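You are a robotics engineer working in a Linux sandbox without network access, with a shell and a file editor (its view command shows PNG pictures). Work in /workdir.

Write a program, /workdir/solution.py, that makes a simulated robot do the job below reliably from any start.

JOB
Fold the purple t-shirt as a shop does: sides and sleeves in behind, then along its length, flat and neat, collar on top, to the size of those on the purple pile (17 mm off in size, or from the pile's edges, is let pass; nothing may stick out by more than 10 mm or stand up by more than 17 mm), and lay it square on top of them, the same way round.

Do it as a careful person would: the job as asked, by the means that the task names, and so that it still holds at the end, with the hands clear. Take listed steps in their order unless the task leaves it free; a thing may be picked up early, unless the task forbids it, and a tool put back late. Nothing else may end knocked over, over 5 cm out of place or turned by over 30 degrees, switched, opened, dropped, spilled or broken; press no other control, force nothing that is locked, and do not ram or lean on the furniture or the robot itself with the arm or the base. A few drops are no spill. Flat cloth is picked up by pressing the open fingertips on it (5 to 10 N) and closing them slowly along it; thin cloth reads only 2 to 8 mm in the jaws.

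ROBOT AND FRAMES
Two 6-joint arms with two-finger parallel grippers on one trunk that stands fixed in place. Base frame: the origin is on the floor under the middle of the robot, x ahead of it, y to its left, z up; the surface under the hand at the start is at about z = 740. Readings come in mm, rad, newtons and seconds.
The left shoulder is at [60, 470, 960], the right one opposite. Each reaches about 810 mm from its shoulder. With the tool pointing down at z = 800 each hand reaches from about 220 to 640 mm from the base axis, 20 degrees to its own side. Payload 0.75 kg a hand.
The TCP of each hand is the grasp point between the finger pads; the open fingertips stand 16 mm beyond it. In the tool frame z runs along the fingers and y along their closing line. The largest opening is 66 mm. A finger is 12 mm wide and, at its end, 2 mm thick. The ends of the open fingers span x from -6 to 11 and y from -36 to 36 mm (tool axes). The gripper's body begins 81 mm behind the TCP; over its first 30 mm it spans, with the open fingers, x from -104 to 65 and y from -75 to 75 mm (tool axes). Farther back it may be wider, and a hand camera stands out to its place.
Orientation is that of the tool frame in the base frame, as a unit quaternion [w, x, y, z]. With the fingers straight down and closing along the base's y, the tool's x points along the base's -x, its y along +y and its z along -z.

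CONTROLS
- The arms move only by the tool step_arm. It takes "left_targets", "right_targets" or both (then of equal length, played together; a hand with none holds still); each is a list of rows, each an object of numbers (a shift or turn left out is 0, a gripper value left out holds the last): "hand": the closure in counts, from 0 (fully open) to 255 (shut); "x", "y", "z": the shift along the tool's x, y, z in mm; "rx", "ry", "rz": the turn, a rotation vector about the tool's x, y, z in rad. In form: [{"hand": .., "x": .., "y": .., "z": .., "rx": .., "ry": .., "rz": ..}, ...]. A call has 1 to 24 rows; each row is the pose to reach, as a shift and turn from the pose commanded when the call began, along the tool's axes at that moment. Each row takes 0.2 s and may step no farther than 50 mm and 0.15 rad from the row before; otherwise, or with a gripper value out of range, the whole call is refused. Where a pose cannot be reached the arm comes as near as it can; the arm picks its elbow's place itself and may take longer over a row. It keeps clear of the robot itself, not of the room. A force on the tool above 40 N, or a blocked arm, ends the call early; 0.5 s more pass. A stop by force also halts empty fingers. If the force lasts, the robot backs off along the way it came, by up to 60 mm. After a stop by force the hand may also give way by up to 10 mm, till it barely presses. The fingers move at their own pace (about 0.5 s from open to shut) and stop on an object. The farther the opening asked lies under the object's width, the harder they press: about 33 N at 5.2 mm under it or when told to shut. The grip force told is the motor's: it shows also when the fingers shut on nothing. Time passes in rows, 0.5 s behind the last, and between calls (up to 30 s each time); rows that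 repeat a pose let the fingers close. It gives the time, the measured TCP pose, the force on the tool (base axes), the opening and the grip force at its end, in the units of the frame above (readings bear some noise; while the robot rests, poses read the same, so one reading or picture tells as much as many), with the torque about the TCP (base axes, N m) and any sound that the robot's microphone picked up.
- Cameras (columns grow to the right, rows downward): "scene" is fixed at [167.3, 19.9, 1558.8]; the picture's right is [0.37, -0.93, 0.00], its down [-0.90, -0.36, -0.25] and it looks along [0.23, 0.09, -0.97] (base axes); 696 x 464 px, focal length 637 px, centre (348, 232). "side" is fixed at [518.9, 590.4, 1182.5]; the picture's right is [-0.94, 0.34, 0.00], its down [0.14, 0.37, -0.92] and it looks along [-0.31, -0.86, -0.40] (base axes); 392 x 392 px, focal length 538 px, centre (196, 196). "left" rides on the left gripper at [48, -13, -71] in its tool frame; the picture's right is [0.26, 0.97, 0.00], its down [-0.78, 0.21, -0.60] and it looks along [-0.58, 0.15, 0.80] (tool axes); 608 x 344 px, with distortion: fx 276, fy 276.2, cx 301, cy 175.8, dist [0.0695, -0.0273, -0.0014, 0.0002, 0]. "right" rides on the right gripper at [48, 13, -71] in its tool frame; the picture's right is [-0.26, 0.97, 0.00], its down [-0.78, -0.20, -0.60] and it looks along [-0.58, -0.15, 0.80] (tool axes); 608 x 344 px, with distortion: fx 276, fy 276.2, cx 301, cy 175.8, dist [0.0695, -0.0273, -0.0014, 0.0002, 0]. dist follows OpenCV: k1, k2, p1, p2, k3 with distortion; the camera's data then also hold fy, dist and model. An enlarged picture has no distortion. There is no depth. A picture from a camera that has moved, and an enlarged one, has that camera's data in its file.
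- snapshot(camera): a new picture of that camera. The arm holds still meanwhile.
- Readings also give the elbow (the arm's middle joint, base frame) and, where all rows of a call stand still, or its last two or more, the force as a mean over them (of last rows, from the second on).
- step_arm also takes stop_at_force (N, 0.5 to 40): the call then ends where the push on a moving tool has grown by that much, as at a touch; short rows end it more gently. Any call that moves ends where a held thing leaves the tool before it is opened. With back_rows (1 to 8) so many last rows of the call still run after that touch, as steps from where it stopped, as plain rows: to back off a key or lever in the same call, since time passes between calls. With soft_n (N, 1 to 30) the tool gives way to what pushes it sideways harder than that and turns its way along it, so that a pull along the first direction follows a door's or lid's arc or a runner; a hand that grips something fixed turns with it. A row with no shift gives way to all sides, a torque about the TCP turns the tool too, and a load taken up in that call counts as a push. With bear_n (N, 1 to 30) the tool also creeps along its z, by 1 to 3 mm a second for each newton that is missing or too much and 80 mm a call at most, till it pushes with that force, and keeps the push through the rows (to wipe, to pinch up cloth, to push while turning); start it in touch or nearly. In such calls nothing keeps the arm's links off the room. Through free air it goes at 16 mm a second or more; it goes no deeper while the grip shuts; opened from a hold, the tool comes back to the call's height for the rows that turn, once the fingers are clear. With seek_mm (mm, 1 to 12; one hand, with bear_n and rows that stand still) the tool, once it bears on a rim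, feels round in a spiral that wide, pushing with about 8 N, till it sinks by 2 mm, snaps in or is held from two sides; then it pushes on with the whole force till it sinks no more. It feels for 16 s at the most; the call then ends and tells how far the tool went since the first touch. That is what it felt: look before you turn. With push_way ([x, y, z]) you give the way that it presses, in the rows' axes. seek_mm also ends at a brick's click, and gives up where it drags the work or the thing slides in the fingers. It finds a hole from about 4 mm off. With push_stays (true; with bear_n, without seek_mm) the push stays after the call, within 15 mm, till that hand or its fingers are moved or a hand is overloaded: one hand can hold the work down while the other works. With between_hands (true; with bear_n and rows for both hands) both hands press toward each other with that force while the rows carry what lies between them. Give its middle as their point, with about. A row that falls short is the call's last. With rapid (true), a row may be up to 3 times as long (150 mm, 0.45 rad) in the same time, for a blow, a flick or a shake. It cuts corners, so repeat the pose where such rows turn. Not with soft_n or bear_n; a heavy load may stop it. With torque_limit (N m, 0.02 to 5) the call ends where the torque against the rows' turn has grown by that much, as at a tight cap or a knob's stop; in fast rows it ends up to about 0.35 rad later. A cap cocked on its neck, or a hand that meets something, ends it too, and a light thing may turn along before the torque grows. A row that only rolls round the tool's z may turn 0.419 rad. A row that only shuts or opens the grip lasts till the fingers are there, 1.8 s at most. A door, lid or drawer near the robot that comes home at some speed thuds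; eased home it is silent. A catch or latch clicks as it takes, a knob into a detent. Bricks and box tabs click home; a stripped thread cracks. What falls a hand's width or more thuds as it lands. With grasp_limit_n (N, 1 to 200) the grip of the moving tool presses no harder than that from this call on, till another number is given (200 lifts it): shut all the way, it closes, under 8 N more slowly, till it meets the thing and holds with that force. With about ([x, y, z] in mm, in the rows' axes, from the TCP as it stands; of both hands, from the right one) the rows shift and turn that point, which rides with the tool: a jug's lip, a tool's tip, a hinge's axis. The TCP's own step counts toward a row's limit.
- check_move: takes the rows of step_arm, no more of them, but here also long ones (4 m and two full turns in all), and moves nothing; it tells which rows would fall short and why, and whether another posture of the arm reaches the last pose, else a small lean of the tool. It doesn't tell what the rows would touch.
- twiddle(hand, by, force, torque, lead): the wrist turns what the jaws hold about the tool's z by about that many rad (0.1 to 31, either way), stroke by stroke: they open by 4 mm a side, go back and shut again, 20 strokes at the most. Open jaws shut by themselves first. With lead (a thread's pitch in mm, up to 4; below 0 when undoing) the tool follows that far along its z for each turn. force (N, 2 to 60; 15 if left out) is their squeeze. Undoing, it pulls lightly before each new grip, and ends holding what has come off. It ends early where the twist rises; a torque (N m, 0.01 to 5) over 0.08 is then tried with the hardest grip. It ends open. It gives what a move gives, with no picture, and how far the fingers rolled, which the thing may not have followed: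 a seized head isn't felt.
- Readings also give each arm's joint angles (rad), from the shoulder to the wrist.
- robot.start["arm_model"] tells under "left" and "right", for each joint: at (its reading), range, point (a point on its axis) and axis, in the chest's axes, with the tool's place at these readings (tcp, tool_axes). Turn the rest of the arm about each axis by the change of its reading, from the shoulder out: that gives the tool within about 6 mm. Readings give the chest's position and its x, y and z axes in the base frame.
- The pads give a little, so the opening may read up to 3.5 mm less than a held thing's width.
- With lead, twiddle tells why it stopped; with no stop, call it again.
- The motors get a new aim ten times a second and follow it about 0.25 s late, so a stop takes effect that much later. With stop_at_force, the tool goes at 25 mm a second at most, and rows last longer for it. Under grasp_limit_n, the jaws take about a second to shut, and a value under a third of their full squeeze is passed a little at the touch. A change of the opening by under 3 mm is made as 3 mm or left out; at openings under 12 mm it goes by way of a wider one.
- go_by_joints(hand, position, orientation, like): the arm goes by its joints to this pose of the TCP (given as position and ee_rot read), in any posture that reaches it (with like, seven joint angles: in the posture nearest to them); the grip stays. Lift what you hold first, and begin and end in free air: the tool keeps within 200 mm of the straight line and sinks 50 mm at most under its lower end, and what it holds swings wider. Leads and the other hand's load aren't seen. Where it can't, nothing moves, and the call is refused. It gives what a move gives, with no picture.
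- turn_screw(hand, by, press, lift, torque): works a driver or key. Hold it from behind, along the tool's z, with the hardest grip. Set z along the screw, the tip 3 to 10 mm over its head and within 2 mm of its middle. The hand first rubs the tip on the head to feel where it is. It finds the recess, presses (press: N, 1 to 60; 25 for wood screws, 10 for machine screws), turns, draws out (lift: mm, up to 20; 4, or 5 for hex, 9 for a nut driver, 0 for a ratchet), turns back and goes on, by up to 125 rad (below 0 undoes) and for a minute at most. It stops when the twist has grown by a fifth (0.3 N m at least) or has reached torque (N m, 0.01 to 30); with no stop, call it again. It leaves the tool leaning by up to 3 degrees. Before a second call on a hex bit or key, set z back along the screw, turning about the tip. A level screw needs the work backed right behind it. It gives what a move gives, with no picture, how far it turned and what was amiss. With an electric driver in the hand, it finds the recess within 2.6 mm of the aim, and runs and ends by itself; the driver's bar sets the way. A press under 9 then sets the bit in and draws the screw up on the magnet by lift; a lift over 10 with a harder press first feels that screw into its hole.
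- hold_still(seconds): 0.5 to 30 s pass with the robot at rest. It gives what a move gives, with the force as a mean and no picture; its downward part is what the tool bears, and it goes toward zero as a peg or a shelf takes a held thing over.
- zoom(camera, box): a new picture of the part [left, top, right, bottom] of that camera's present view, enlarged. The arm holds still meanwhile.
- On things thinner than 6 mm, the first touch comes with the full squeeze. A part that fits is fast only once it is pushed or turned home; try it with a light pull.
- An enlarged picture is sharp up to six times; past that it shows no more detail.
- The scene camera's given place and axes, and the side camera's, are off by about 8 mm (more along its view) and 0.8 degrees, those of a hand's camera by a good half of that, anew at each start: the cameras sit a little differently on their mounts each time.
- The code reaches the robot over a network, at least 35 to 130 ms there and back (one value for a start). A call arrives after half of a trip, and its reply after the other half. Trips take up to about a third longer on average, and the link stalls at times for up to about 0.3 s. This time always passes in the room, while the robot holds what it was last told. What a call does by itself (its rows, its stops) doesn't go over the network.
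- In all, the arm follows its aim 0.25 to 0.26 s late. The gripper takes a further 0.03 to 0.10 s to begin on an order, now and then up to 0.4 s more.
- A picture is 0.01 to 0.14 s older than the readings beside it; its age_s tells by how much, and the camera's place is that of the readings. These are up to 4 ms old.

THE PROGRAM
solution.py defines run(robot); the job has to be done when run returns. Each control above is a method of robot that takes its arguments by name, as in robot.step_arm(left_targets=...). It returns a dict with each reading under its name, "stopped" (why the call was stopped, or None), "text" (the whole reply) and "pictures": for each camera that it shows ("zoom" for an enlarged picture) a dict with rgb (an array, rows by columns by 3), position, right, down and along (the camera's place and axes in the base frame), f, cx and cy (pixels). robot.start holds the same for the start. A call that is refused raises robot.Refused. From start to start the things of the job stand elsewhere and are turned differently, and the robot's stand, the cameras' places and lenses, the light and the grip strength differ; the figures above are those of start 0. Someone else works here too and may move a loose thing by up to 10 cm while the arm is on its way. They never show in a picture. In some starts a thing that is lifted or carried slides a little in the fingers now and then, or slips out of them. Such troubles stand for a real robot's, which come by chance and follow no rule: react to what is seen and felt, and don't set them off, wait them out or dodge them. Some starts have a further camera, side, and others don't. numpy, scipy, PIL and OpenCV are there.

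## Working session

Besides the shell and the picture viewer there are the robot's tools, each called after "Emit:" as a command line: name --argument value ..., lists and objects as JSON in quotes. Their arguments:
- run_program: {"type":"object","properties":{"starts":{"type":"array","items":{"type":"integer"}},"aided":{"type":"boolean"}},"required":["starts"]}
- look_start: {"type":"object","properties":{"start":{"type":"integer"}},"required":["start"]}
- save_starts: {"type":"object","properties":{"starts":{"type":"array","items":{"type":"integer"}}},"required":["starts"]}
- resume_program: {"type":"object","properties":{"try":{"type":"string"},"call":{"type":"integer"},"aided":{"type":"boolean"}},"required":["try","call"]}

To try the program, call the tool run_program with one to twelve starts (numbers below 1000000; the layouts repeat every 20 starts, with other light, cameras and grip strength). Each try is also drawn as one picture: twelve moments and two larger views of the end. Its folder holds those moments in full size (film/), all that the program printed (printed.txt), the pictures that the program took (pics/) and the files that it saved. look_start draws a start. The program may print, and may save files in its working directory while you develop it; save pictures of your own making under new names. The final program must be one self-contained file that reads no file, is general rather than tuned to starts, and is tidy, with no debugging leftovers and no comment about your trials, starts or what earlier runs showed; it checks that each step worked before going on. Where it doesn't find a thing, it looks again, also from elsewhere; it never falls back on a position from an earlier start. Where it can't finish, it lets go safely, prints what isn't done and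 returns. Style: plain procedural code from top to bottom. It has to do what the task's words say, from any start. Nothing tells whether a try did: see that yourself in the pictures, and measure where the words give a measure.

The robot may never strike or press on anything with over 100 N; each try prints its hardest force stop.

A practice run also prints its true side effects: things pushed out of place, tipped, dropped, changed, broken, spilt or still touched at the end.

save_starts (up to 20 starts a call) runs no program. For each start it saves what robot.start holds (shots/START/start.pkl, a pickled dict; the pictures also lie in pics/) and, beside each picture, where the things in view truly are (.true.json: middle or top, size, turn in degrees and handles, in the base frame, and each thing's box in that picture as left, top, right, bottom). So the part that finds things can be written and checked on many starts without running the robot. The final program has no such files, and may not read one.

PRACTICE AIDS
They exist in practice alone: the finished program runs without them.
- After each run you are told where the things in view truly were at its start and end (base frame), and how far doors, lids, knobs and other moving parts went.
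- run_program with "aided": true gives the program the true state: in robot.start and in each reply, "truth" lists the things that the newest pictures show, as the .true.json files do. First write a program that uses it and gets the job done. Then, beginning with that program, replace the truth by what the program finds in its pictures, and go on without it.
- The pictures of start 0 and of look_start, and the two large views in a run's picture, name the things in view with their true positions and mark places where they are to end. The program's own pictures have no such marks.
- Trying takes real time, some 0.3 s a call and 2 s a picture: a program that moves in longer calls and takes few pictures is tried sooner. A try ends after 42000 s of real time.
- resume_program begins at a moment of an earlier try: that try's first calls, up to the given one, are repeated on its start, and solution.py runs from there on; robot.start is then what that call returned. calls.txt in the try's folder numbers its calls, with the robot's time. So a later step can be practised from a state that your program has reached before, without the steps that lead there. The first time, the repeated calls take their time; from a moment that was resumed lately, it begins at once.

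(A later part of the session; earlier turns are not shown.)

```bash
cd /workdir/dev; cat p5_len.py p6_pile.py p7_run.py dbg.py var.py mk.sh
```

```text
# ---------------------------------------------------------------- folding it along its length

SCOOP_TILT, SCOOP_OPENING = 58.0, 56.0


def lower_finger(axes, opening):
    """From between the fingertips to the lower one."""
    return -np.sign(axes[2, 1]) * axes[:, 1] * (opening / 2 + 1)


def scoop(robot, grips):
    """Slides each hand's lower finger over the table and under an edge of the cloth, then shuts the jaws.
    A grip has the place on the edge, the edge's outward azimuth, the tool's axes, the depth for the lower
    finger and the distance from the hem (or None). Returns per hand the place on the edge that it found."""
    def inward(hand):
        return unit(bearing(grips[hand]["axes"][:, 2]))

    def lower_tip(hand):
        return tip_of(hand) + lower_finger(tool_pose(hand)[1], SCOOP_OPENING)

    def advance(depths, extra=0):
        way = {}
        for hand in grips:
            lack = places[hand] + (depths[hand] + extra) * inward(hand) - lower_tip(hand)[:2]
            way[hand] = (AIM[hand][0] + np.r_[lack, -np.clip(lower_tip(hand)[2] - TABLE - 3, 0, 6)],)
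        move(robot, way, step=12)
        log("scoop", *[np.r_[to_frame([*places[h], bearing(inward(h))], lower_tip(h)[:2]), lower_tip(h)[2]] for h in grips])  #D

    places = {hand: g["place"] for hand, g in grips.items()}
    move(robot, *[{**{hand: (np.r_[places[hand] - 30 * inward(hand), z] - lower_finger(g["axes"], SCOOP_OPENING),
                             g["axes"], SCOOP_OPENING) for hand, g in grips.items()}, "rows": rows}
                  for z, rows in ((820, 1), (762, 1), (TABLE - 5, 3))])
    for hand, g in grips.items():
        edge_frame = np.r_[g["place"], g["outward"]]
        out, along = to_frame(edge_frame, edge_points(picture(robot, hand), lower_tip(hand)[2] + 2, 25)).T
        along = along * SIGN[hand]
        on_edge = (np.abs(out) < 22) & (along < 0) & (along > -45)
        if on_edge.sum() < 10:
            raise Slipped("the cloth's edge was not where it seemed to be")
        offset = np.array([np.median(out[on_edge]), 0])
        if g["from_hem"] is not None:
            on_hem = (out < offset[0] - 10) & (out > offset[0] - 55) & (np.abs(along - g["from_hem"]) < 22)
            if on_hem.sum() >= 10:
                offset[1] = SIGN[hand] * (np.median(along[on_hem]) - g["from_hem"])
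        log("edge", hand, offset)  #D
        places[hand] = to_base(edge_frame, offset)
    advance({hand: -8 for hand in grips}, extra=3)
    advance({hand: g["depth"] for hand, g in grips.items()})
    mark(robot, "under", *grips)  #D
    move(robot, {**{hand: (tip_of(hand) - [0, 0, 3], None, 0) for hand in grips}, "rows": 4}, {"rows": 2},
         grasp_limit_n=30)
    mark(robot, "scooped", *grips)  #D
    if not all(holds(hand) for hand in grips):
        raise Slipped("the fingers did not get under the cloth")
    return places


def draw_out(robot, hands):
    """Lifts the upper fingers off the cloth and draws the lower ones out from under it."""
    move(robot, {**{hand: (AIM[hand][0] - lower_finger(AIM[hand][1], 24), None, 32) for hand in hands}, "rows": 3})
    mark(robot, "opened", *hands)  #D
    back = {hand: -unit(bearing(AIM[hand][1][:, 2])) for hand in hands}
    move(robot, {hand: (AIM[hand][0] + np.r_[55 * back[hand], 0],) for hand in hands},
         {hand: (AIM[hand][0] + np.r_[70 * back[hand], 60],) for hand in hands}, step=18)
    mark(robot, "drawn", *hands)  #D


def fold_length(robot, frame):
    """Takes the hem by its two corners and lays it on the collar. Returns the packet's frame (its middle
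    and the direction of its collar) and its size."""
    points = scene_edges(robot, TABLE + 5)
    frame, half = middle_line(points, frame, (30, 400))
    hem, collar = end_of(points, frame, (-40, 50), (0, 75)), end_of(points, frame, (410, 490), (0, 75), 92)
    log("strip", frame, np.polyval(half, [0, 215, 430]) * 2, hem, collar)  #D
    from_hem, yaw = V("from_hem", 34), V("yaw", 18)
    grips = {}
    for hand, side in SIGN.items():
        pointing = side * frame[2] - 90 - yaw
        grips[hand] = dict(place=to_base(frame, [hem + from_hem, side * np.polyval(half, from_hem)]),
                           outward=frame[2] + 90 * side, depth=V("hem_depth", 18), from_hem=from_hem,
                           axes=facing(pointing + 180, SCOOP_TILT, pointing, side=side))
    places = scoop(robot, grips)

    starts, ends = {}, {}
    for hand, side in SIGN.items():
        starts[hand] = tip_of(hand)
        offset = places[hand] - grips[hand]["place"]
        x, y = to_frame(frame, starts[hand][:2] - offset)
        ends[hand] = np.r_[to_base(frame, [collar - V("short", 3) - (x - hem), y + side * V("spread", 2)]) + offset * [0, 0.5], V("end_z", 776)]
        log("held", hand, x - hem, y, offset, ends[hand])  #D
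    ways = []
    for share in np.arange(1, 17) / 16:
        done, way = (1 - np.cos(np.pi * share)) / 2, {}
        for hand, side in SIGN.items():
            span = np.linalg.norm(ends[hand] - starts[hand])
            rise = min(V("arch", 0.8) * span / 2 * np.sin(np.pi * share), 12 + 1.4 * span * done)
            pointing = side * frame[2] - 90 - yaw + (yaw + (30 if side > 0 else 40)) * done
            way[hand] = (starts[hand] + done * (ends[hand] - starts[hand]) + [0, 0, rise],
                         facing(pointing + 180, SCOOP_TILT + 18 * np.sin(np.pi * share) + 4 * done, pointing, -180 * share, side))
        ways.append(way)
    move(robot, *ways[:8], step=30)
    mark(robot, "apex", *HANDS)  #D
    move(robot, *ways[8:], step=30)
    make_up(robot, ends, (1, 1, 1), tolerance=4)
    mark(robot, "hem_laid", *HANDS)  #D
    draw_out(robot, HANDS)
    move(robot, {hand: (AIM[hand][0] + [-80, 40 * side, 50], facing(90, 45, -90, -90, side)) for hand, side in SIGN.items()})
    withdraw(robot)

    points = scene_edges(robot, TABLE + 8)
    mark(robot, "packet")  #D
    seen = middle_line(points, frame, (hem + 245, hem + 415))
    fold = end_of(points, frame, (hem + 160, hem + 290), (0, 70))
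    if seen is None or fold is None:
        raise Failed("the fold along the length did not come out")
    frame, half = seen
    middle = (fold + collar) / 2
    log("packet", frame, fold, collar - fold, 2 * np.polyval(half, [240, 420]))  #D
    return np.r_[to_base(frame, [middle, 0]), frame[2]], np.array([collar - fold, 2 * np.polyval(half, middle)])

# ---------------------------------------------------------------- laying it on the pile

PILE_TOP = 782.0


def take_packet(robot, packet, size, side):
    """The hand on the pile's side takes that edge of the packet while the other one holds it down.
    Returns the held point in the packet's frame."""
    hand, other = HANDS[::side]
    grip_x = V("grip_x", 103) - size[0] / 2
    if V("pin", 1):
        spot = to_base(packet, [grip_x, -10 * side])
        outward = bearing(spot - SHOULDER[other][:2])
        axes = leaning(other, [*spot, TABLE], (outward + 90) % 180, outward)
        move(robot, {other: ([*spot, 830], axes, 40)}, {other: ([*spot, 785],)}, {other: ([*spot, TABLE + 6],), "rows": 3})
    pointing = side * packet[2] - 90
    grip = dict(place=to_base(packet, [grip_x, side * size[1] / 2]), outward=packet[2] + 90 * side,
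                depth=V("depth", 26), from_hem=None, axes=facing(pointing + 180, SCOOP_TILT, pointing, side=side))
    place = scoop(robot, {hand: grip})[hand]
    held = to_frame(packet, tip_of(hand)[:2] - place + grip["place"])
    log("held", held, size)  #D
    withdraw(robot, [other])
    return held


def turn_onto_pile(robot, held, size, packet, pile, side):
    """Lifts the packet by its edge and lays it on the pile as one turns a page, so that its front comes up."""
    hand = HANDS[side < 0]
    hanging = abs(held[1]) + size[1] / 2
    top = PILE_TOP + 18 + hanging
    start, turn, mirror = tip_of(hand), side * packet[2], np.array([1, side])
    move(robot, {hand: ([*(start[:2] + mirror * [-40, 30]), TABLE + 0.75 * hanging], facing(90 + turn, 35, turn - 75, side=side))},
         {hand: ([*(start[:2] + mirror * [-100, 150]), top + 15], facing(90 + turn, 12, turn - 70, side=side))}, step=30)
    mark(robot, "hanging", hand)  #D
    across, tilt = 90 + side * pile[2], V("lay_tilt", 62)
    far = size[1] / 2 + V("drag", 25)
    move(robot, {hand: ([*to_base(pile, [held[0], side * far]), top + 15], facing(across, side=side))}, step=35)
    ways = []
    for share in np.arange(9) / 8:
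        angle = np.pi / 2 * share
        tip = to_base(pile, [held[0], side * (far - hanging * np.sin(angle) ** 1.35)])
        ways.append({hand: ([*tip, PILE_TOP + 18 + (hanging - 18) * max(np.cos(angle), 0) ** 1.35],
                            facing(across, tilt * min(1, share * 8 / 7), across, side=side))})
    end = np.r_[to_base(pile, held * [1, -1]), PILE_TOP + 15]
    move(robot, *ways, {hand: (end,)}, step=26)
    make_up(robot, {hand: end}, (1, 1, 1))
    mark(robot, "laid", hand)  #D
    draw_out(robot, [hand])


def view_pile(robot, pile, side):
    """A picture of the pile from above; the hand always comes there by the same way."""
    hand = HANDS[side < 0]
    tip = np.r_[pile[:2] - [np.interp(pile[0], [300, 460], [0, 70]), 13 * side], 1040]
    axes = facing(90, 22, 180)
    move(robot, {hand: (tip - [20, 40 * side, 50], axes, 66)}, {hand: (tip,), "rows": 3})
    return picture(robot, hand)


def nudge(robot, pile, shift, turn, side):
    """Presses the open fingertips on the packet and slides it on the pile."""
    hand = HANDS[side < 0]
    spot = pile[:2] - shift
    move(robot, {hand: ([*spot, 870], facing(90 + pile[2]), 66)}, {hand: ([*spot, 825],)},
         {hand: ([*spot, PILE_TOP + V("nudge_z", 2)],), "rows": 3})
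    start = tip_of(hand)
    move(robot, {hand: (AIM[hand][0] + np.r_[shift, 0], facing(90 + pile[2] + turn)), "rows": 3})
    make_up(robot, {hand: start + np.r_[shift, 0]})
    move(robot, {hand: (tip_of(hand) + [0, 0, 15],)}, {hand: (tip_of(hand) + [0, 0, 90],)}, step=20)


def run(robot):
    NOW.update(robot.start)
    for hand in HANDS:
        AIM[hand] = [*tool_pose(hand), 66]
    frame = survey(robot)
    pile, size = true_pile(robot), np.array([229.0, 189.0])
    side = 1
    creases = {}
    taper = 4 / SHOULDER_X
    frame, creases[-1] = fold_side(robot, frame, creases, -1, np.array([taper, size[1] / 2 - 5]))
    wanted = np.array([2 * taper, size[1] - 10]) - creases[-1]
    frame, creases[1] = fold_side(robot, frame, creases, 1, wanted)
    packet, made = fold_length(robot, frame)
    view_pile(robot, pile, side); mark(robot, "before", "left", scene=False)
    withdraw(robot)
    held = take_packet(robot, packet, made, side)
    turn_onto_pile(robot, held, made, packet, pile, side)
    view_pile(robot, pile, side); mark(robot, "after", "left")
    nudge(robot, pile, 12 * unit(V("nudge_az", 0)), V("nudge_turn", 0), side)
    view_pile(robot, pile, side); mark(robot, "nudged", "left")
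    withdraw(robot)

import pickle, sys, traceback
DRY = False
LOG = []
OUT = open("out.txt", "w")
VAR = {}
def V(name, default): return VAR.get(name, default)
def fmt(a):
    if isinstance(a, str): return a
    try: return str(np.round(np.array(a, float), 1).tolist())
    except Exception: return str(a)
def log(*a): print(*map(fmt, a), file=OUT, flush=True)
def trace(part):
    who = [f.name for f in traceback.extract_stack()[:-2] if f.name not in ('<module>', 'run', '_run')][-2:]
    o = f"  t={NOW['time']:.1f} {'>'.join(who)}"
    for h in part[0]:
        o += f" | {h[0]} {fmt(tip_of(h))} e={fmt(tip_of(h)-part[-1][h][0])} F={np.round(NOW[h+'_ft_force']).astype(int).tolist()} g={NOW[h+'_finger_gap']}"
    if NOW['stopped']: o += ' STOP ' + NOW['stopped']; print('STOP', NOW['time'], who, NOW['stopped'][:70])
    if 'out of reach' in NOW['text']: o += ' SHORT ' + str([v for k, v in NOW.items() if 'out of reach' in k])[:200]; print('SHORT', NOW['time'], who)
    print(o, file=OUT, flush=True)
class Wrap:
    def __init__(s, r): s.r = r; s.start = r.start; s.Refused = r.Refused; s.tag = ''; s.truth = r.start.get('truth', [])
    def __getattr__(s, n):
        def f(**k):
            r = getattr(s.r, n)(**k); s.truth = r.get('truth', s.truth)
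            tag = s.tag or [x.name for x in traceback.extract_stack()[:-1] if x.name not in ('picture', '_picture', 'scene_edges', '<dictcomp>')][-1]
            LOG.append((tag, dict(r), {h: list(AIM[h]) for h in AIM})); return r
        return f
_picture = picture
def picture(robot, camera):
    p = _picture(robot, camera)
    if LOG: LOG[-1][1]['pictures'] = {camera: p}
    return p
def mark(robot, tag, *hands, scene=True):
    robot.tag = tag
    cams = list(hands) + (['side'] if scene and V('side', 0) else []) + (['scene'] if scene else [])
    for c in cams:
        p = picture(robot, c); LOG[-1][1]['pictures'] = {c: p}
    robot.tag = ''
    t = [t for t in robot.truth if t['name'] == 'purple t-shirt']
    if t and scene: log('#' + tag, 'own', [c[:2] for c in t[0]['own_corners']], 'neck', t[0]['neck'], 'top', t[0]['top_z'], 'c', t[0]['centre'])
PILES = {0:(380,494,31),1:(449,488,2),3:(357,418,-18),4:(319,380,22),5:(416,475,-28),6:(321,401,-4),7:(378,486,19),8:(398,431,-3),9:(361,522,15),10:(385,513,8),11:(330,419,31),12:(360,439,-17),13:(389,455,-8),14:(461,506,18),15:(385,490,10),16:(376,406,18),17:(306,505,-5),18:(463,511,11)}
def true_pile(robot): return np.array(PILES[VAR['start']], float)
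_run = run
def run(robot):
    VAR['start'] = which(robot) if robot.start.get('time', 0) < 1 else -1
    VAR.update(VARIANTS.get(VAR['start'], {})); VAR.setdefault('side', VAR['start'] in (0, 1, 6, 7, 16))
    try: _run(Wrap(robot))
    except Failed as e: print('FAILED', e); log('FAILED', traceback.format_exc())
    finally:
        if not DRY: pickle.dump(LOG, open('log.pkl', 'wb'))
VARIANTS = {0: {}, 1: dict(pin=0, nudge_az=90, slide_x=190), 3: dict(hem_depth=26, nudge_az=180), 6: dict(arch=0.7, nudge_az=-90, depth=18, from_hem=26),
            7: dict(hem_depth=24, arch=0.9, nudge_turn=6, drag=45), 16: dict(hem_depth=14, depth=36, lay_tilt=70, nudge_az=90),
            9: dict(from_hem=44, drag=8, nudge_az=-90, nudge_z=-3, slide_x=190), 10: dict(spread=7, pin=0, nudge_turn=-6, nudge_z=6)}
#!/bin/bash
cd /workdir/dev
if [ "$1" = final ]; then cat p[1-7]_*.py | grep -v '#D$' > ../solution.py
else cat p[1-7]_*.py keys.py var.py dbg.py > ../solution.py; fi
python3 -m py_compile ../solution.py; date
```

```bash
cd /workdir; ls runs | tail -12; for s in 0 1 3 7; do echo == $s; grep -n -A22 '^strip' runs/015_start$s/out.txt | cut -c1-260; done
```

```text
014_start3
014_start6
014_start7
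014_start9
015_start0
015_start1
015_start10
015_start16
015_start3
015_start6
015_start7
015_start9
== 0
80:strip [223.3, 13.1, 0.6] [184.6, 189.8, 194.9] 1.9 440.7
81-  t=77.0 fold_length>scoop | l [262.5, 118.7, 759.4] e=[-0.2, -1.5, -1.2] F=[-5, 5, 6] g=55.8 | r [267.1, -93.5, 761.0] e=[2.4, -0.4, 0.4] F=[-9, -14, 22] g=54.4
82-edge left [3.8, 9.6]
83-edge right [-9.9, 0.0]
84-  t=78.3 scoop>advance | l [257.7, 110.8, 758.9] e=[11.9, 9.3, -1.7] F=[1, 0, -1] g=55.8 | r [272.3, -85.6, 761.9] e=[17.4, -26.3, 1.3] F=[2, 3, -1] g=55.8 STOP stopped in row 3 (right hand): the force on the tool passed its limit at 40 N (the readings are 
85-  t=79.4 scoop>advance | l [246.2, 102.0, 759.3] e=[0.5, 0.6, -1.3] F=[5, -4, -9] g=55.8 | r [249.2, -63.8, 761.9] e=[-5.7, -4.5, 1.3] F=[-5, -5, 5] g=56.1
86-scoop [-6.9, -0.1, 734.6] [-6.8, 8.4, 737.3]
87-  t=80.6 scoop>advance | l [236.6, 80.5, 761.0] e=[-1.8, 2.9, 0.4] F=[-3, 3, 2] g=55.8 | r [252.8, -39.4, 762.7] e=[-2.1, -6.2, 2.1] F=[-5, -8, 7] g=56.1
88-scoop [16.4, -2.6, 736.3] [15.2, -2.8, 738.1]
89-#under own [[230.0, -13.0], [244.0, 38.0], [566.0, -15.0], [560.0, 52.0]] neck [650.0, 21.0, 742.0] top 765.0 c [450.0, 19.0, 747.0]
90-  t=82.7 fold_length>scoop | l [238.4, 79.2, 761.7] e=[1.8, -1.3, 3.7] F=[3, -2, 2] g=3.1 | r [252.9, -40.1, 761.0] e=[0.1, -0.7, 1.4] F=[3, 3, 2] g=3.1
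91-#scooped own [[230.0, -12.0], [242.0, 36.0], [566.0, -15.0], [560.0, 52.0]] neck [650.0, 21.0, 742.0] top 778.0 c [450.0, 19.0, 748.0]
92-held left 23.4 62.1 [-9.6, 3.7] [637.0, 83.1, 776.0]
93-held right 27.2 -63.4 [-0.1, 9.9] [634.5, -43.3, 776.0]
94-  t=86.7 _run_code>fold_length | l [433.2, 82.4, 930.0] e=[-4.5, 1.3, 1.5] F=[-7, 4, 3] g=3.1 | r [436.9, -42.9, 920.3] e=[-6.8, -1.2, -0.9] F=[-9, -6, 4] g=3.1
95-#apex own [[467.0, -12.0], [462.0, 44.0], [566.0, -15.0], [560.0, 52.0]] neck [649.0, 21.0, 742.0] top 968.0 c [498.0, 18.0, 794.0]
96-  t=90.8 _run_code>fold_length | l [634.6, 83.5, 776.3] e=[-2.5, 0.4, 0.3] F=[-12, 7, 7] g=3.1 | r [631.8, -45.3, 774.9] e=[-2.6, -2.0, -1.1] F=[-11, -7, 8] g=3.1
97-#hem_laid own [[681.0, -58.0], [653.0, 61.0], [565.0, -16.0], [560.0, 52.0]] neck [649.0, 21.0, 742.0] top 797.0 c [557.0, 17.0, 755.0]
98-  t=92.4 fold_length>draw_out | l [636.2, 79.1, 779.6] e=[-3.9, 1.2, -7.9] F=[-8, 5, 3] g=32.0 | r [634.4, -42.3, 779.4] e=[-4.0, -3.7, -8.1] F=[-8, -6, 4] g=32.3
99-#opened own [[680.0, -59.0], [654.0, 59.0], [562.0, -17.0], [560.0, 52.0]] neck [649.0, 21.0, 742.0] top 793.0 c [557.0, 17.0, 753.0]
100-  t=94.8 fold_length>draw_out | l [602.5, 137.0, 833.3] e=[-2.1, -1.1, -14.2] F=[13, -5, -8] g=32.0 | r [589.7, -92.3, 833.0] e=[-4.2, 0.3, -14.5] F=[13, 7, -11] g=32.3
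101-#drawn own [[680.0, -59.0], [654.0, 61.0], [562.0, -17.0], [560.0, 52.0]] neck [649.0, 21.0, 742.0] top 785.0 c [557.0, 17.0, 753.0]
102-  t=98.9 _run_code>fold_length | l [522.3, 179.3, 884.3] e=[-2.2, 1.2, -13.1] F=[10, -4, -5] g=32.0 | r [509.9, -135.9, 878.6] e=[-4.0, -3.2, -18.9] F=[2, 1, -8] g=32.3
== 1
74:strip [225.0, 12.8, 0.8] [177.0, 187.6, 198.3] 1.8 441.0
75-  t=71.2 fold_length>scoop | l [266.0, 117.4, 765.3] e=[2.1, 0.8, 4.7] F=[2, 0, 1] g=54.9 | r [267.5, -102.7, 766.0] e=[0.8, -12.9, 5.4] F=[0, -2, 1] g=54.6 STOP stopped in row 14 (right hand): the force on the tool passed its limit at 42 N (the readings ar
76-  t=72.3 fold_length>scoop | l [265.6, 117.0, 765.7] e=[1.8, 0.4, 5.1] F=[-2, 1, 4] g=55.9 | r [268.4, -102.0, 765.9] e=[1.7, -12.1, 5.3] F=[-1, -1, 2] g=55.1 STOP stopped in row 1 (right hand): the force on the tool passed its limit at 41 N (the readings a
77-  t=73.1 fold_length>scoop | l [266.2, 117.2, 765.4] e=[2.4, 0.6, 4.8] F=[-4, 6, 11] g=55.1 | r [270.0, -99.9, 765.3] e=[3.3, -10.0, 4.8] F=[-12, -25, 26] g=54.3
78-edge left [-3.5, -6.9]
79-edge right [-2.7, 0.0]
80-  t=74.3 scoop>advance | l [268.1, 114.0, 765.7] e=[6.8, 25.0, 5.1] F=[4, -5, -1] g=55.6 | r [273.5, -95.0, 765.5] e=[17.0, -41.7, 4.9] F=[2, 1, -1] g=54.9 STOP stopped in row 3 (right hand): the force on the tool passed its limit at 40 N (the readings are 
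81-  t=76.0 scoop>advance | l [271.1, 110.9, 765.9] e=[9.8, 21.9, 5.3] F=[0, 0, 1] g=55.9 | r [279.0, -80.6, 765.5] e=[22.5, -27.3, 4.9] F=[0, 2, -1] g=55.1 STOP stopped in row 5 (right hand): the force on the tool passed its limit at 40 N (the readings are fr
82-  t=77.9 scoop>advance | l [275.5, 101.0, 765.6] e=[14.1, 12.0, 5.0] F=[2, -3, -2] g=55.1 | r [278.2, -67.7, 765.4] e=[21.7, -14.4, 4.8] F=[-1, 2, -2] g=55.1 STOP stopped in row 5 (right hand): the force on the tool passed its limit at 40 N (the readings ar
83-FAILED Traceback (most recent call last):
84-  File "solution.py", line 900, in run
85-    try: _run(Wrap(robot))
86-         ~~~~^^^^^^^^^^^^^
87-  File "solution.py", line 837, in run
88-    packet, made = fold_length(robot, frame)
89-                   ~~~~~~~~~~~^^^^^^^^^^^^^^
90-  File "solution.py", line 715, in fold_length
91-    places = scoop(robot, grips)
92-  File "solution.py", line 680, in scoop
93-    advance({hand: -8 for hand in grips}, extra=3)
94-    ~~~~~~~^^^^^^^^^^^^^^^^^^^^^^^^^^^^^^^^^^^^^^^
95-  File "solution.py", line 659, in advance
96-    move(robot, way, step=12)
== 3
72:strip [220.3, 9.0, 2.1] [180.3, 175.7, 171.0] 4.1 443.3
73-  t=66.5 fold_length>scoop | l [260.7, 114.8, 776.4] e=[1.5, 0.6, 15.8] F=[2, 2, 3] g=54.1 | r [268.8, -94.5, 772.1] e=[2.1, -1.5, 11.5] F=[-1, -1, 3] g=54.7 STOP stopped in row 14 (left hand): the force on the tool passed its limit at 40 N (the readings ar
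74-  t=67.8 fold_length>scoop | l [260.5, 114.7, 776.4] e=[1.3, 0.5, 15.8] F=[2, 2, 4] g=54.1 | r [268.8, -94.3, 771.9] e=[2.1, -1.3, 11.3] F=[1, -2, 3] g=54.7 STOP stopped in row 2 (left hand): the force on the tool passed its limit at 40 N (the readings are 
75-  t=68.9 fold_length>scoop | l [260.7, 114.9, 776.5] e=[1.6, 0.7, 15.9] F=[2, 2, 4] g=54.1 | r [269.1, -94.4, 772.1] e=[2.3, -1.3, 11.5] F=[0, -2, 3] g=54.7 STOP stopped in row 1 (left hand): the force on the tool passed its limit at 40 N (the readings are 
76-FAILED Traceback (most recent call last):
77-  File "solution.py", line 900, in run
78-    try: _run(Wrap(robot))
79-         ~~~~^^^^^^^^^^^^^
80-  File "solution.py", line 837, in run
81-    packet, made = fold_length(robot, frame)
82-                   ~~~~~~~~~~~^^^^^^^^^^^^^^
83-  File "solution.py", line 715, in fold_length
84-    places = scoop(robot, grips)
85-  File "solution.py", line 663, in scoop
86-    move(robot, *[{**{hand: (np.r_[places[hand] - 30 * inward(hand), z] - lower_finger(g["axes"], SCOOP_OPENING),
87-    ~~~~^^^^^^^^^^^^^^^^^^^^^^^^^^^^^^^^^^^^^^^^^^^^^^^^^^^^^^^^^^^^^^^^^^^^^^^^^^^^^^^^^^^^^^^^^^^^^^^^^^^^^^^^^
88-                             g["axes"], SCOOP_OPENING) for hand, g in grips.items()}, "rows": rows}
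89-                             ^^^^^^^^^^^^^^^^^^^^^^^^^^^^^^^^^^^^^^^^^^^^^^^^^^^^^^^^^^^^^^^^^^^^^^
90-                  for z, rows in ((820, 1), (762, 1), (TABLE - 5, 3))])
91-                  ^^^^^^^^^^^^^^^^^^^^^^^^^^^^^^^^^^^^^^^^^^^^^^^^^^^^^
92-  File "solution.py", line 304, in move
93-    raise Failed("an arm was stopped: " + reply["stopped"])
94-<run_path>.Failed: an arm was stopped: stopped in row 1 (left hand): the force on the tool passed its limit at 40 N (the readings are from after the stop); the commanded pose is now the measured one
== 7
73:strip [221.0, 16.9, 0.4] [183.1, 186.3, 189.6] 1.1 439.8
74-  t=68.0 fold_length>scoop | l [262.3, 123.4, 770.0] e=[2.4, 0.5, 9.4] F=[-8, 11, 20] g=54.1 | r [263.5, -90.4, 770.1] e=[2.1, -1.9, 9.5] F=[-9, -17, 23] g=54.3
75-edge left [-6.4, -14.2]
76-edge right [-2.5, 9.9]
77-  t=69.0 scoop>advance | l [263.7, 122.1, 770.0] e=[-0.9, 29.6, 10.6] F=[-9, 14, 17] g=54.1 | r [265.9, -88.8, 770.5] e=[4.1, -28.3, 11.3] F=[4, 4, -2] g=55.1 STOP stopped in row 3 (right hand): the force on the tool passed its limit at 41 N (the readings a
78-  t=70.1 scoop>advance | l [265.0, 120.6, 770.6] e=[0.4, 28.1, 11.2] F=[-1, -1, 2] g=54.9 | r [268.2, -85.5, 770.4] e=[6.3, -25.0, 11.2] F=[-4, -8, 10] g=54.6 STOP stopped in row 3 (left hand): the force on the tool passed its limit at 40 N (the readings ar
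79-  t=71.3 scoop>advance | l [266.3, 118.3, 770.7] e=[1.8, 25.8, 11.3] F=[0, 0, 3] g=54.6 | r [269.4, -84.0, 770.7] e=[7.6, -23.5, 11.4] F=[-1, 0, 0] g=55.1 STOP stopped in row 3 (left hand): the force on the tool passed its limit at 42 N (the readings are fr
80-FAILED Traceback (most recent call last):
81-  File "solution.py", line 900, in run
82-    try: _run(Wrap(robot))
83-         ~~~~^^^^^^^^^^^^^
84-  File "solution.py", line 837, in run
85-    packet, made = fold_length(robot, frame)
86-                   ~~~~~~~~~~~^^^^^^^^^^^^^^
87-  File "solution.py", line 715, in fold_length
88-    places = scoop(robot, grips)
89-  File "solution.py", line 680, in scoop
90-    advance({hand: -8 for hand in grips}, extra=3)
91-    ~~~~~~~^^^^^^^^^^^^^^^^^^^^^^^^^^^^^^^^^^^^^^^
92-  File "solution.py", line 659, in advance
93-    move(robot, way, step=12)
94-    ~~~~^^^^^^^^^^^^^^^^^^^^^
95-  File "solution.py", line 304, in move
```

```bash
cd /workdir; cat dev/v.py dev/v2.py dev/look.py dev/dry2.py dev/dry.py
```

```text
from look import *
import sys
L=load(int(sys.argv[1]),int(sys.argv[2])); ims=[]
tags=sys.argv[3].split(',')
for tag in tags:
    for cam in ('scene','side','left'):
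        P=pics(L,tag,cam)
        if not P: ims.append(np.zeros((240,360,3),np.uint8)); continue
        a=bright(bgr(P[-1]))
        if cam=='side': a=a[60:330]
        if cam=='left': a=a[:,50:560]
        ims.append(lab(cv2.resize(a,(390,262)),tag))
n=len(tags); ims=[ims[3*i+c] for k in range(0,n,4) for c in range(3) for i in range(k,min(n,k+4))]
mont(ims,'../pics/m.png',390,4)
from look import *
import sys
run=int(sys.argv[1]); S=[int(s) for s in sys.argv[2].split(',')]; tags=sys.argv[3].split(',')
box=[float(v) for v in sys.argv[4].split(',')] if len(sys.argv)>4 else (210,720,-190,190)
ims=[]
Ls={s:load(run,s) for s in S}
w=min(390,1560//len(S)); sc=w/(box[3]-box[2])
for tag in tags:
    i=-1
    if ':' in tag: tag,i=tag.split(':'); i=int(i)
    for s in S:
        P=pics(Ls[s],tag,'scene')
        im=bright(top(P[i],*box,sc,752)) if len(P)>max(i,0) else np.zeros((100,w,3),np.uint8)
        for k in range(int(box[2])//50*50,int(box[3]),50): cv2.line(im,(int((box[3]-k)*sc),im.shape[0]-8),(int((box[3]-k)*sc),im.shape[0]),(0,0,255),1)
        for k in range(int(box[0])//50*50,int(box[1]),50): cv2.line(im,(0,int((box[1]-k)*sc)),(8,int((box[1]-k)*sc)),(0,0,255),1)
        ims.append(lab(im,f'{s} {tag}'))
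mont(ims,'../pics/m.png',w,len(S))
from vis0 import *
from mont import mont
import sys,glob,os
def top(pic,x0=170,x1=690,y0=-280,y1=320,s=0.75,z=745,C=None,R=None):
    xs=np.arange(x1,x0,-1/s); ys=np.arange(y1,y0,-1/s)
    Y,X=np.meshgrid(ys,xs); P=np.c_[X.ravel(),Y.ravel(),np.full(X.size,z)]
    C=np.array(pic.get('place',pic['position'])) if C is None else C; R=axes(pic) if R is None else R
    c=(P-C)@R; n=c[:,:2]/np.maximum(c[:,2:],1); r2=(n*n).sum(1,keepdims=True); d=D(pic)
    n=n*(1+d[0]*np.minimum(r2,2)+d[1]*np.minimum(r2,2)**2)
    uv=(n*pic['f']+[pic['cx'],pic['cy']]).reshape(*X.shape,2).astype(np.float32)
    return np.ascontiguousarray(cv2.remap(pic['rgb'],uv[...,0],uv[...,1],cv2.INTER_CUBIC)[:,:,::-1])
def load(run,s): return pickle.load(open(glob.glob(f'/workdir/runs/{run:03d}_*{s}/log.pkl' if isinstance(s,str) else f'/workdir/runs/{run:03d}_start{s}/log.pkl')[0],'rb'))
def pics(L,tag,cam): return [r['pictures'][cam] for t,r,c in L if t==tag and cam in r.get('pictures',{})]
def lab(im,t):
    im=np.ascontiguousarray(im); cv2.putText(im,str(t),(4,18),0,0.6,(0,255,255),2); return im
def bgr(p): return np.ascontiguousarray(p['rgb'][:,:,::-1])
def bright(im): return np.clip(im*(215/np.percentile(im.max(2),90)),0,255).astype(np.uint8)
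def fix(p):
    p=dict(p)
    if 'axes' not in p: p.update(axes=axes0(p),place=np.array(p['position'],float))
    return p
import sys,os,numpy as np
from dry import Fake
os.makedirs('/tmp/dry',exist_ok=True); os.chdir('/tmp/dry')
for n in sys.argv[1:]:
    g={}; exec(compile(open('/workdir/solution.py').read(),'sol','exec'),g); g['DRY']=True
    f=Fake(int(n))
    def loc(robot,creases,guess=None,part=None): return (np.array([200,19.7,0.]) if guess is None else np.array(guess,float)),None
    g['locate_shirt']=loc; g['corner_near']=lambda pic,e,*a,**k:e; g['fit_shape']=lambda p,poly,fr,*a,**k:np.array(fr,float)
    g['side_line']=lambda *a,**k:np.array([4/431,90.5]); g['calibrate_mount']=lambda *a:None
    g['calibrate_scene']=lambda p,f:(g['SCENE'].update(place=p['place'],axes=p['axes']),f)[1]
    def edges(pic,z=0,sh=0):
        fr=sys._getframe(1); L=fr.f_locals
        if fr.f_code.co_name=='scoop': return g['to_base'](L['edge_frame'],np.c_[np.zeros(60),np.linspace(-44,44,60)])
        return np.c_[np.full(60,236+218.),np.linspace(-20,90,60)]
    g['edge_points']=edges; g['end_of']=lambda p,f,span,*a:{-40:5,410:452}.get(span[0],228)
    print('start',n); g['run'](f); print(' time',round(f.t),'calls',f.calls)
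import sys,pickle,numpy as np,os,copy
from scipy.spatial.transform import Rotation as Rot
from scipy.optimize import least_squares
class Fake:
    class Refused(Exception): pass
    def __init__(s,n):
        s.start=pickle.load(open(f'/workdir/shots/{n}/start.pkl','rb')); s.t=0; s.calls=0
        import json,glob
        s.start['truth']=json.load(open(glob.glob(f'/workdir/shots/{n}/pics/*scene*.true.json')[0]))['things']
        s.q={h:np.array(s.start[h+'_joint angles']) for h in ('left','right')}
        s.P={h:(np.array(s.start[h+'_position']),Rot.from_quat(np.roll(s.start[h+'_ee_rot'],-1)).as_matrix()) for h in s.q}
        s.g={h:0 for h in s.q}; s.dry=True
    def fk(s,h,q):
        m=s.start['arm_model'][h]; p=np.array(m['tcp'],float); R=np.array(m['tool_axes']).T
        for j in range(6,-1,-1):
            if j==2: continue
            a=np.array(m['axis'][j]); Q=Rot.from_rotvec(a/np.linalg.norm(a)*(q[j]-m['at'][j])).as_matrix(); c=np.array(m['point'][j])
            p=c+Q@(p-c); R=Q@R
        return p+[0,0,960],R
    def ik(s,h,p,R):
        lim=np.array(s.start['arm_model'][h]['range']); lim[2]=[-1e-3,1e-3]
        def f(q):
            a,B=s.fk(h,q); return np.r_[a-p,200*Rot.from_matrix(B@R.T).as_rotvec(),0.3*(q-s.q[h])]
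        r=least_squares(f,np.clip(s.q[h],lim[:,0]+1e-6,lim[:,1]-1e-6),bounds=lim.T,xtol=1e-5,ftol=1e-5)
        s.q[h]=r.x; return np.linalg.norm(r.fun[:6]),np.delete(np.minimum(r.x-lim[:,0],lim[:,1]-r.x),2).min()
    def read(s):
        r={'time':s.t,'stopped':None,'text':'','truth':s.start['truth']}
        for h,(p,R) in s.P.items():
            p=p.copy(); p[2]=max(p[2],741-16*R[2,2])
            r.update({h+'_position':list(p),h+'_ee_rot':list(np.roll(Rot.from_matrix(R).as_quat(),1)),h+'_ft_force':[0,0,10 if p[2]<760 else 0],h+'_finger_gap':max(2.5,66*(1-s.g[h]/255)),h+'_gripper_force':20,h+'_joint angles':list(s.q[h])})
        return r
    def step_arm(s,left_targets=None,right_targets=None,**k):
        s.calls+=1; import traceback; who='>'.join(f.name for f in traceback.extract_stack()[2:-3])
        for h,rows in (('left',left_targets),('right',right_targets)):
            if not rows: continue
            p0,R0=s.P[h]; worst=[0,9,0,9,999]; pp,Rp=p0,R0
            for w in rows:
                p=p0+R0@[w['x'],w['y'],w['z']]; R=R0@Rot.from_rotvec([w['rx'],w['ry'],w['rz']]).as_matrix(); s.g[h]=w['hand']
                if np.linalg.norm(p-pp)>50 or Rot.from_matrix(Rp.T@R).magnitude()>0.15: print('  ROW TOO LONG',who,h)
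                pp,Rp=p,R
                e,m=s.ik(h,p,R); d=np.linalg.norm(p-200*R[:,2]-[60,470 if h=='left' else -470,960])
                pz=p.copy(); pz[2]=max(p[2],741-16*R[2,2])
                B=pz+np.array([[60,(-3 if h=="left" else 3),-65],[60,(-23 if h=="left" else 23),-65],[22,75,-81],[22,-75,-81],[-22,75,-81],[-22,-75,-81],[-104,22,-95],[-104,-22,-95]])@R.T
                slab=np.maximum(B[:,0]-180,B[:,2]-833).min()
                worst=[max(worst[0],e),min(worst[1],m),max(worst[2],d),min(worst[3],abs(s.q[h][5])),min(worst[4],slab,B[:,2].min()-742)]
            s.P[h]=(p,R)
            if worst[0]>3 or worst[1]<0.04 or worst[2]>582 or worst[3]<0.25 or worst[4]<-3: print(f'  call {s.calls} {who} {h} to {np.round(p+16*R[:,2])} err {worst[0]:.0f} jmargin {worst[1]:.2f} wrist {worst[2]:.0f} q6 {worst[3]:.2f} clear {worst[4]:.0f}')
        s.t+=0.5+0.2*len(left_targets or right_targets); return s.read()
    def snapshot(s,camera): return {'pictures':{camera:s.start['pictures'].get(camera,s.start['pictures']['scene'])},'truth':s.start['truth']}
    def hold_still(s,**k): return s.read()
    def check_move(s,**k): return {'text':'dry'}
if __name__=='__main__':
    os.makedirs('/tmp/dry',exist_ok=True); os.chdir('/tmp/dry')
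    for n in sys.argv[1:]:
        g={}; exec(compile(open('/workdir/solution.py').read(),'sol','exec'),g); g['DRY']=int(os.environ.get('DRY',1))
        f=Fake(int(n)); print('start',n); g['run'](f); print(' time',round(f.t),'calls',f.calls)
```

```bash
cd /workdir/dev; python3 v.py 15 0 under,scooped,apex,hem_laid,opened,drawn,packet,hanging
```

```text
(no output)
```

View /workdir/pics/m.png

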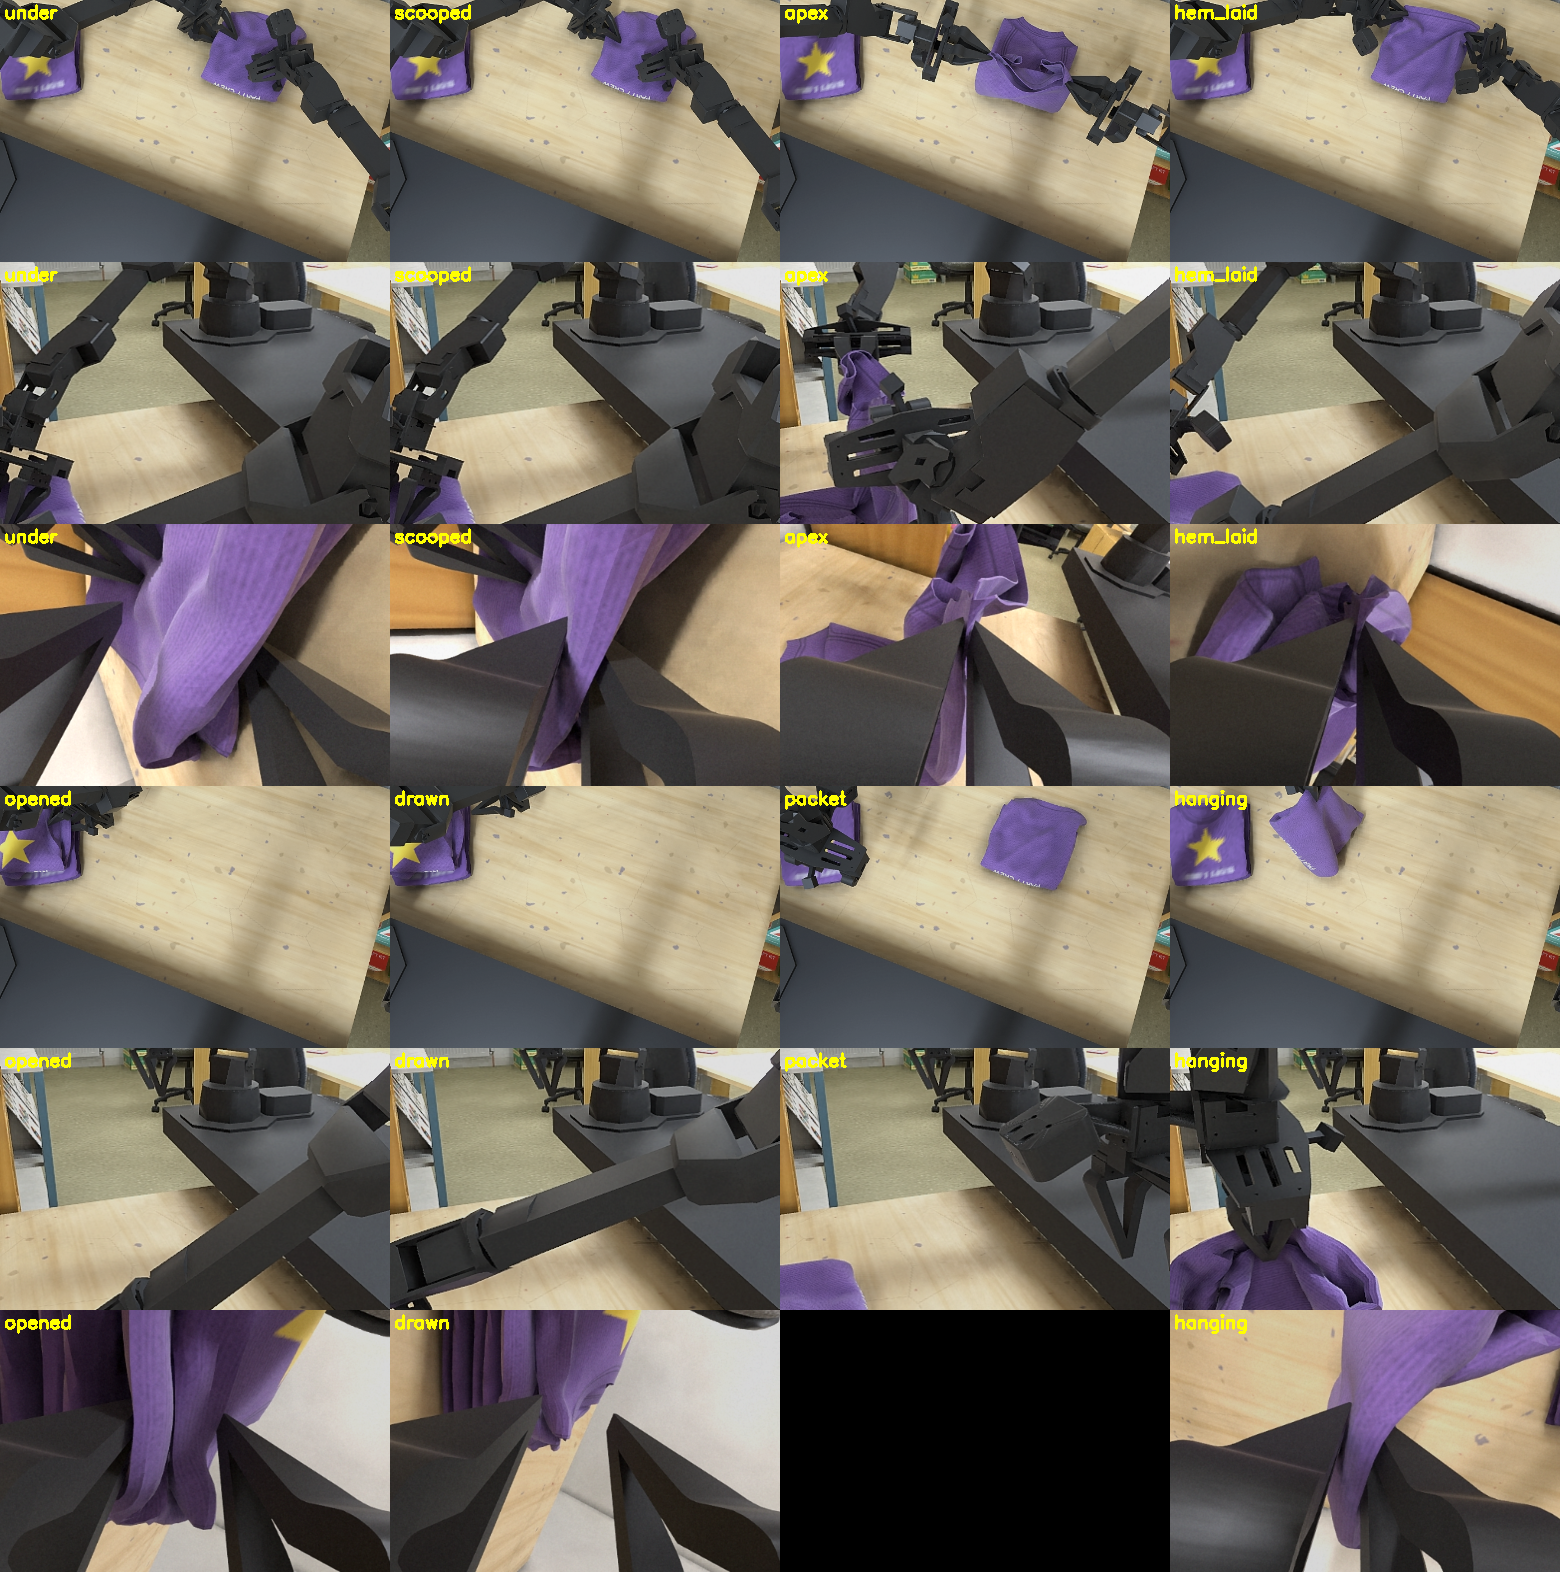

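```bash
cd /workdir/dev; python3 v2.py 15 0,6,9 side:-1,under:0,apex,hem_laid,packet 200,720,-150,190; python3 - <<'E'
import cv2
a=cv2.imread('/workdir/pics/m.png'); print(a.shape)
h=a.shape[0]//5
import numpy as np
rows=[a[i*h:(i+1)*h] for i in range(5)]
# rearrange: starts as rows
w=a.shape[1]//3
im=np.vstack([np.hstack([r[:,j*w:(j+1)*w] for r in rows]) for j in range(3)])
cv2.imwrite('/workdir/pics/m.png',cv2.resize(im,None,fx=0.85,fy=0.85))
E
```

```text
(2985, 1170, 3)
```

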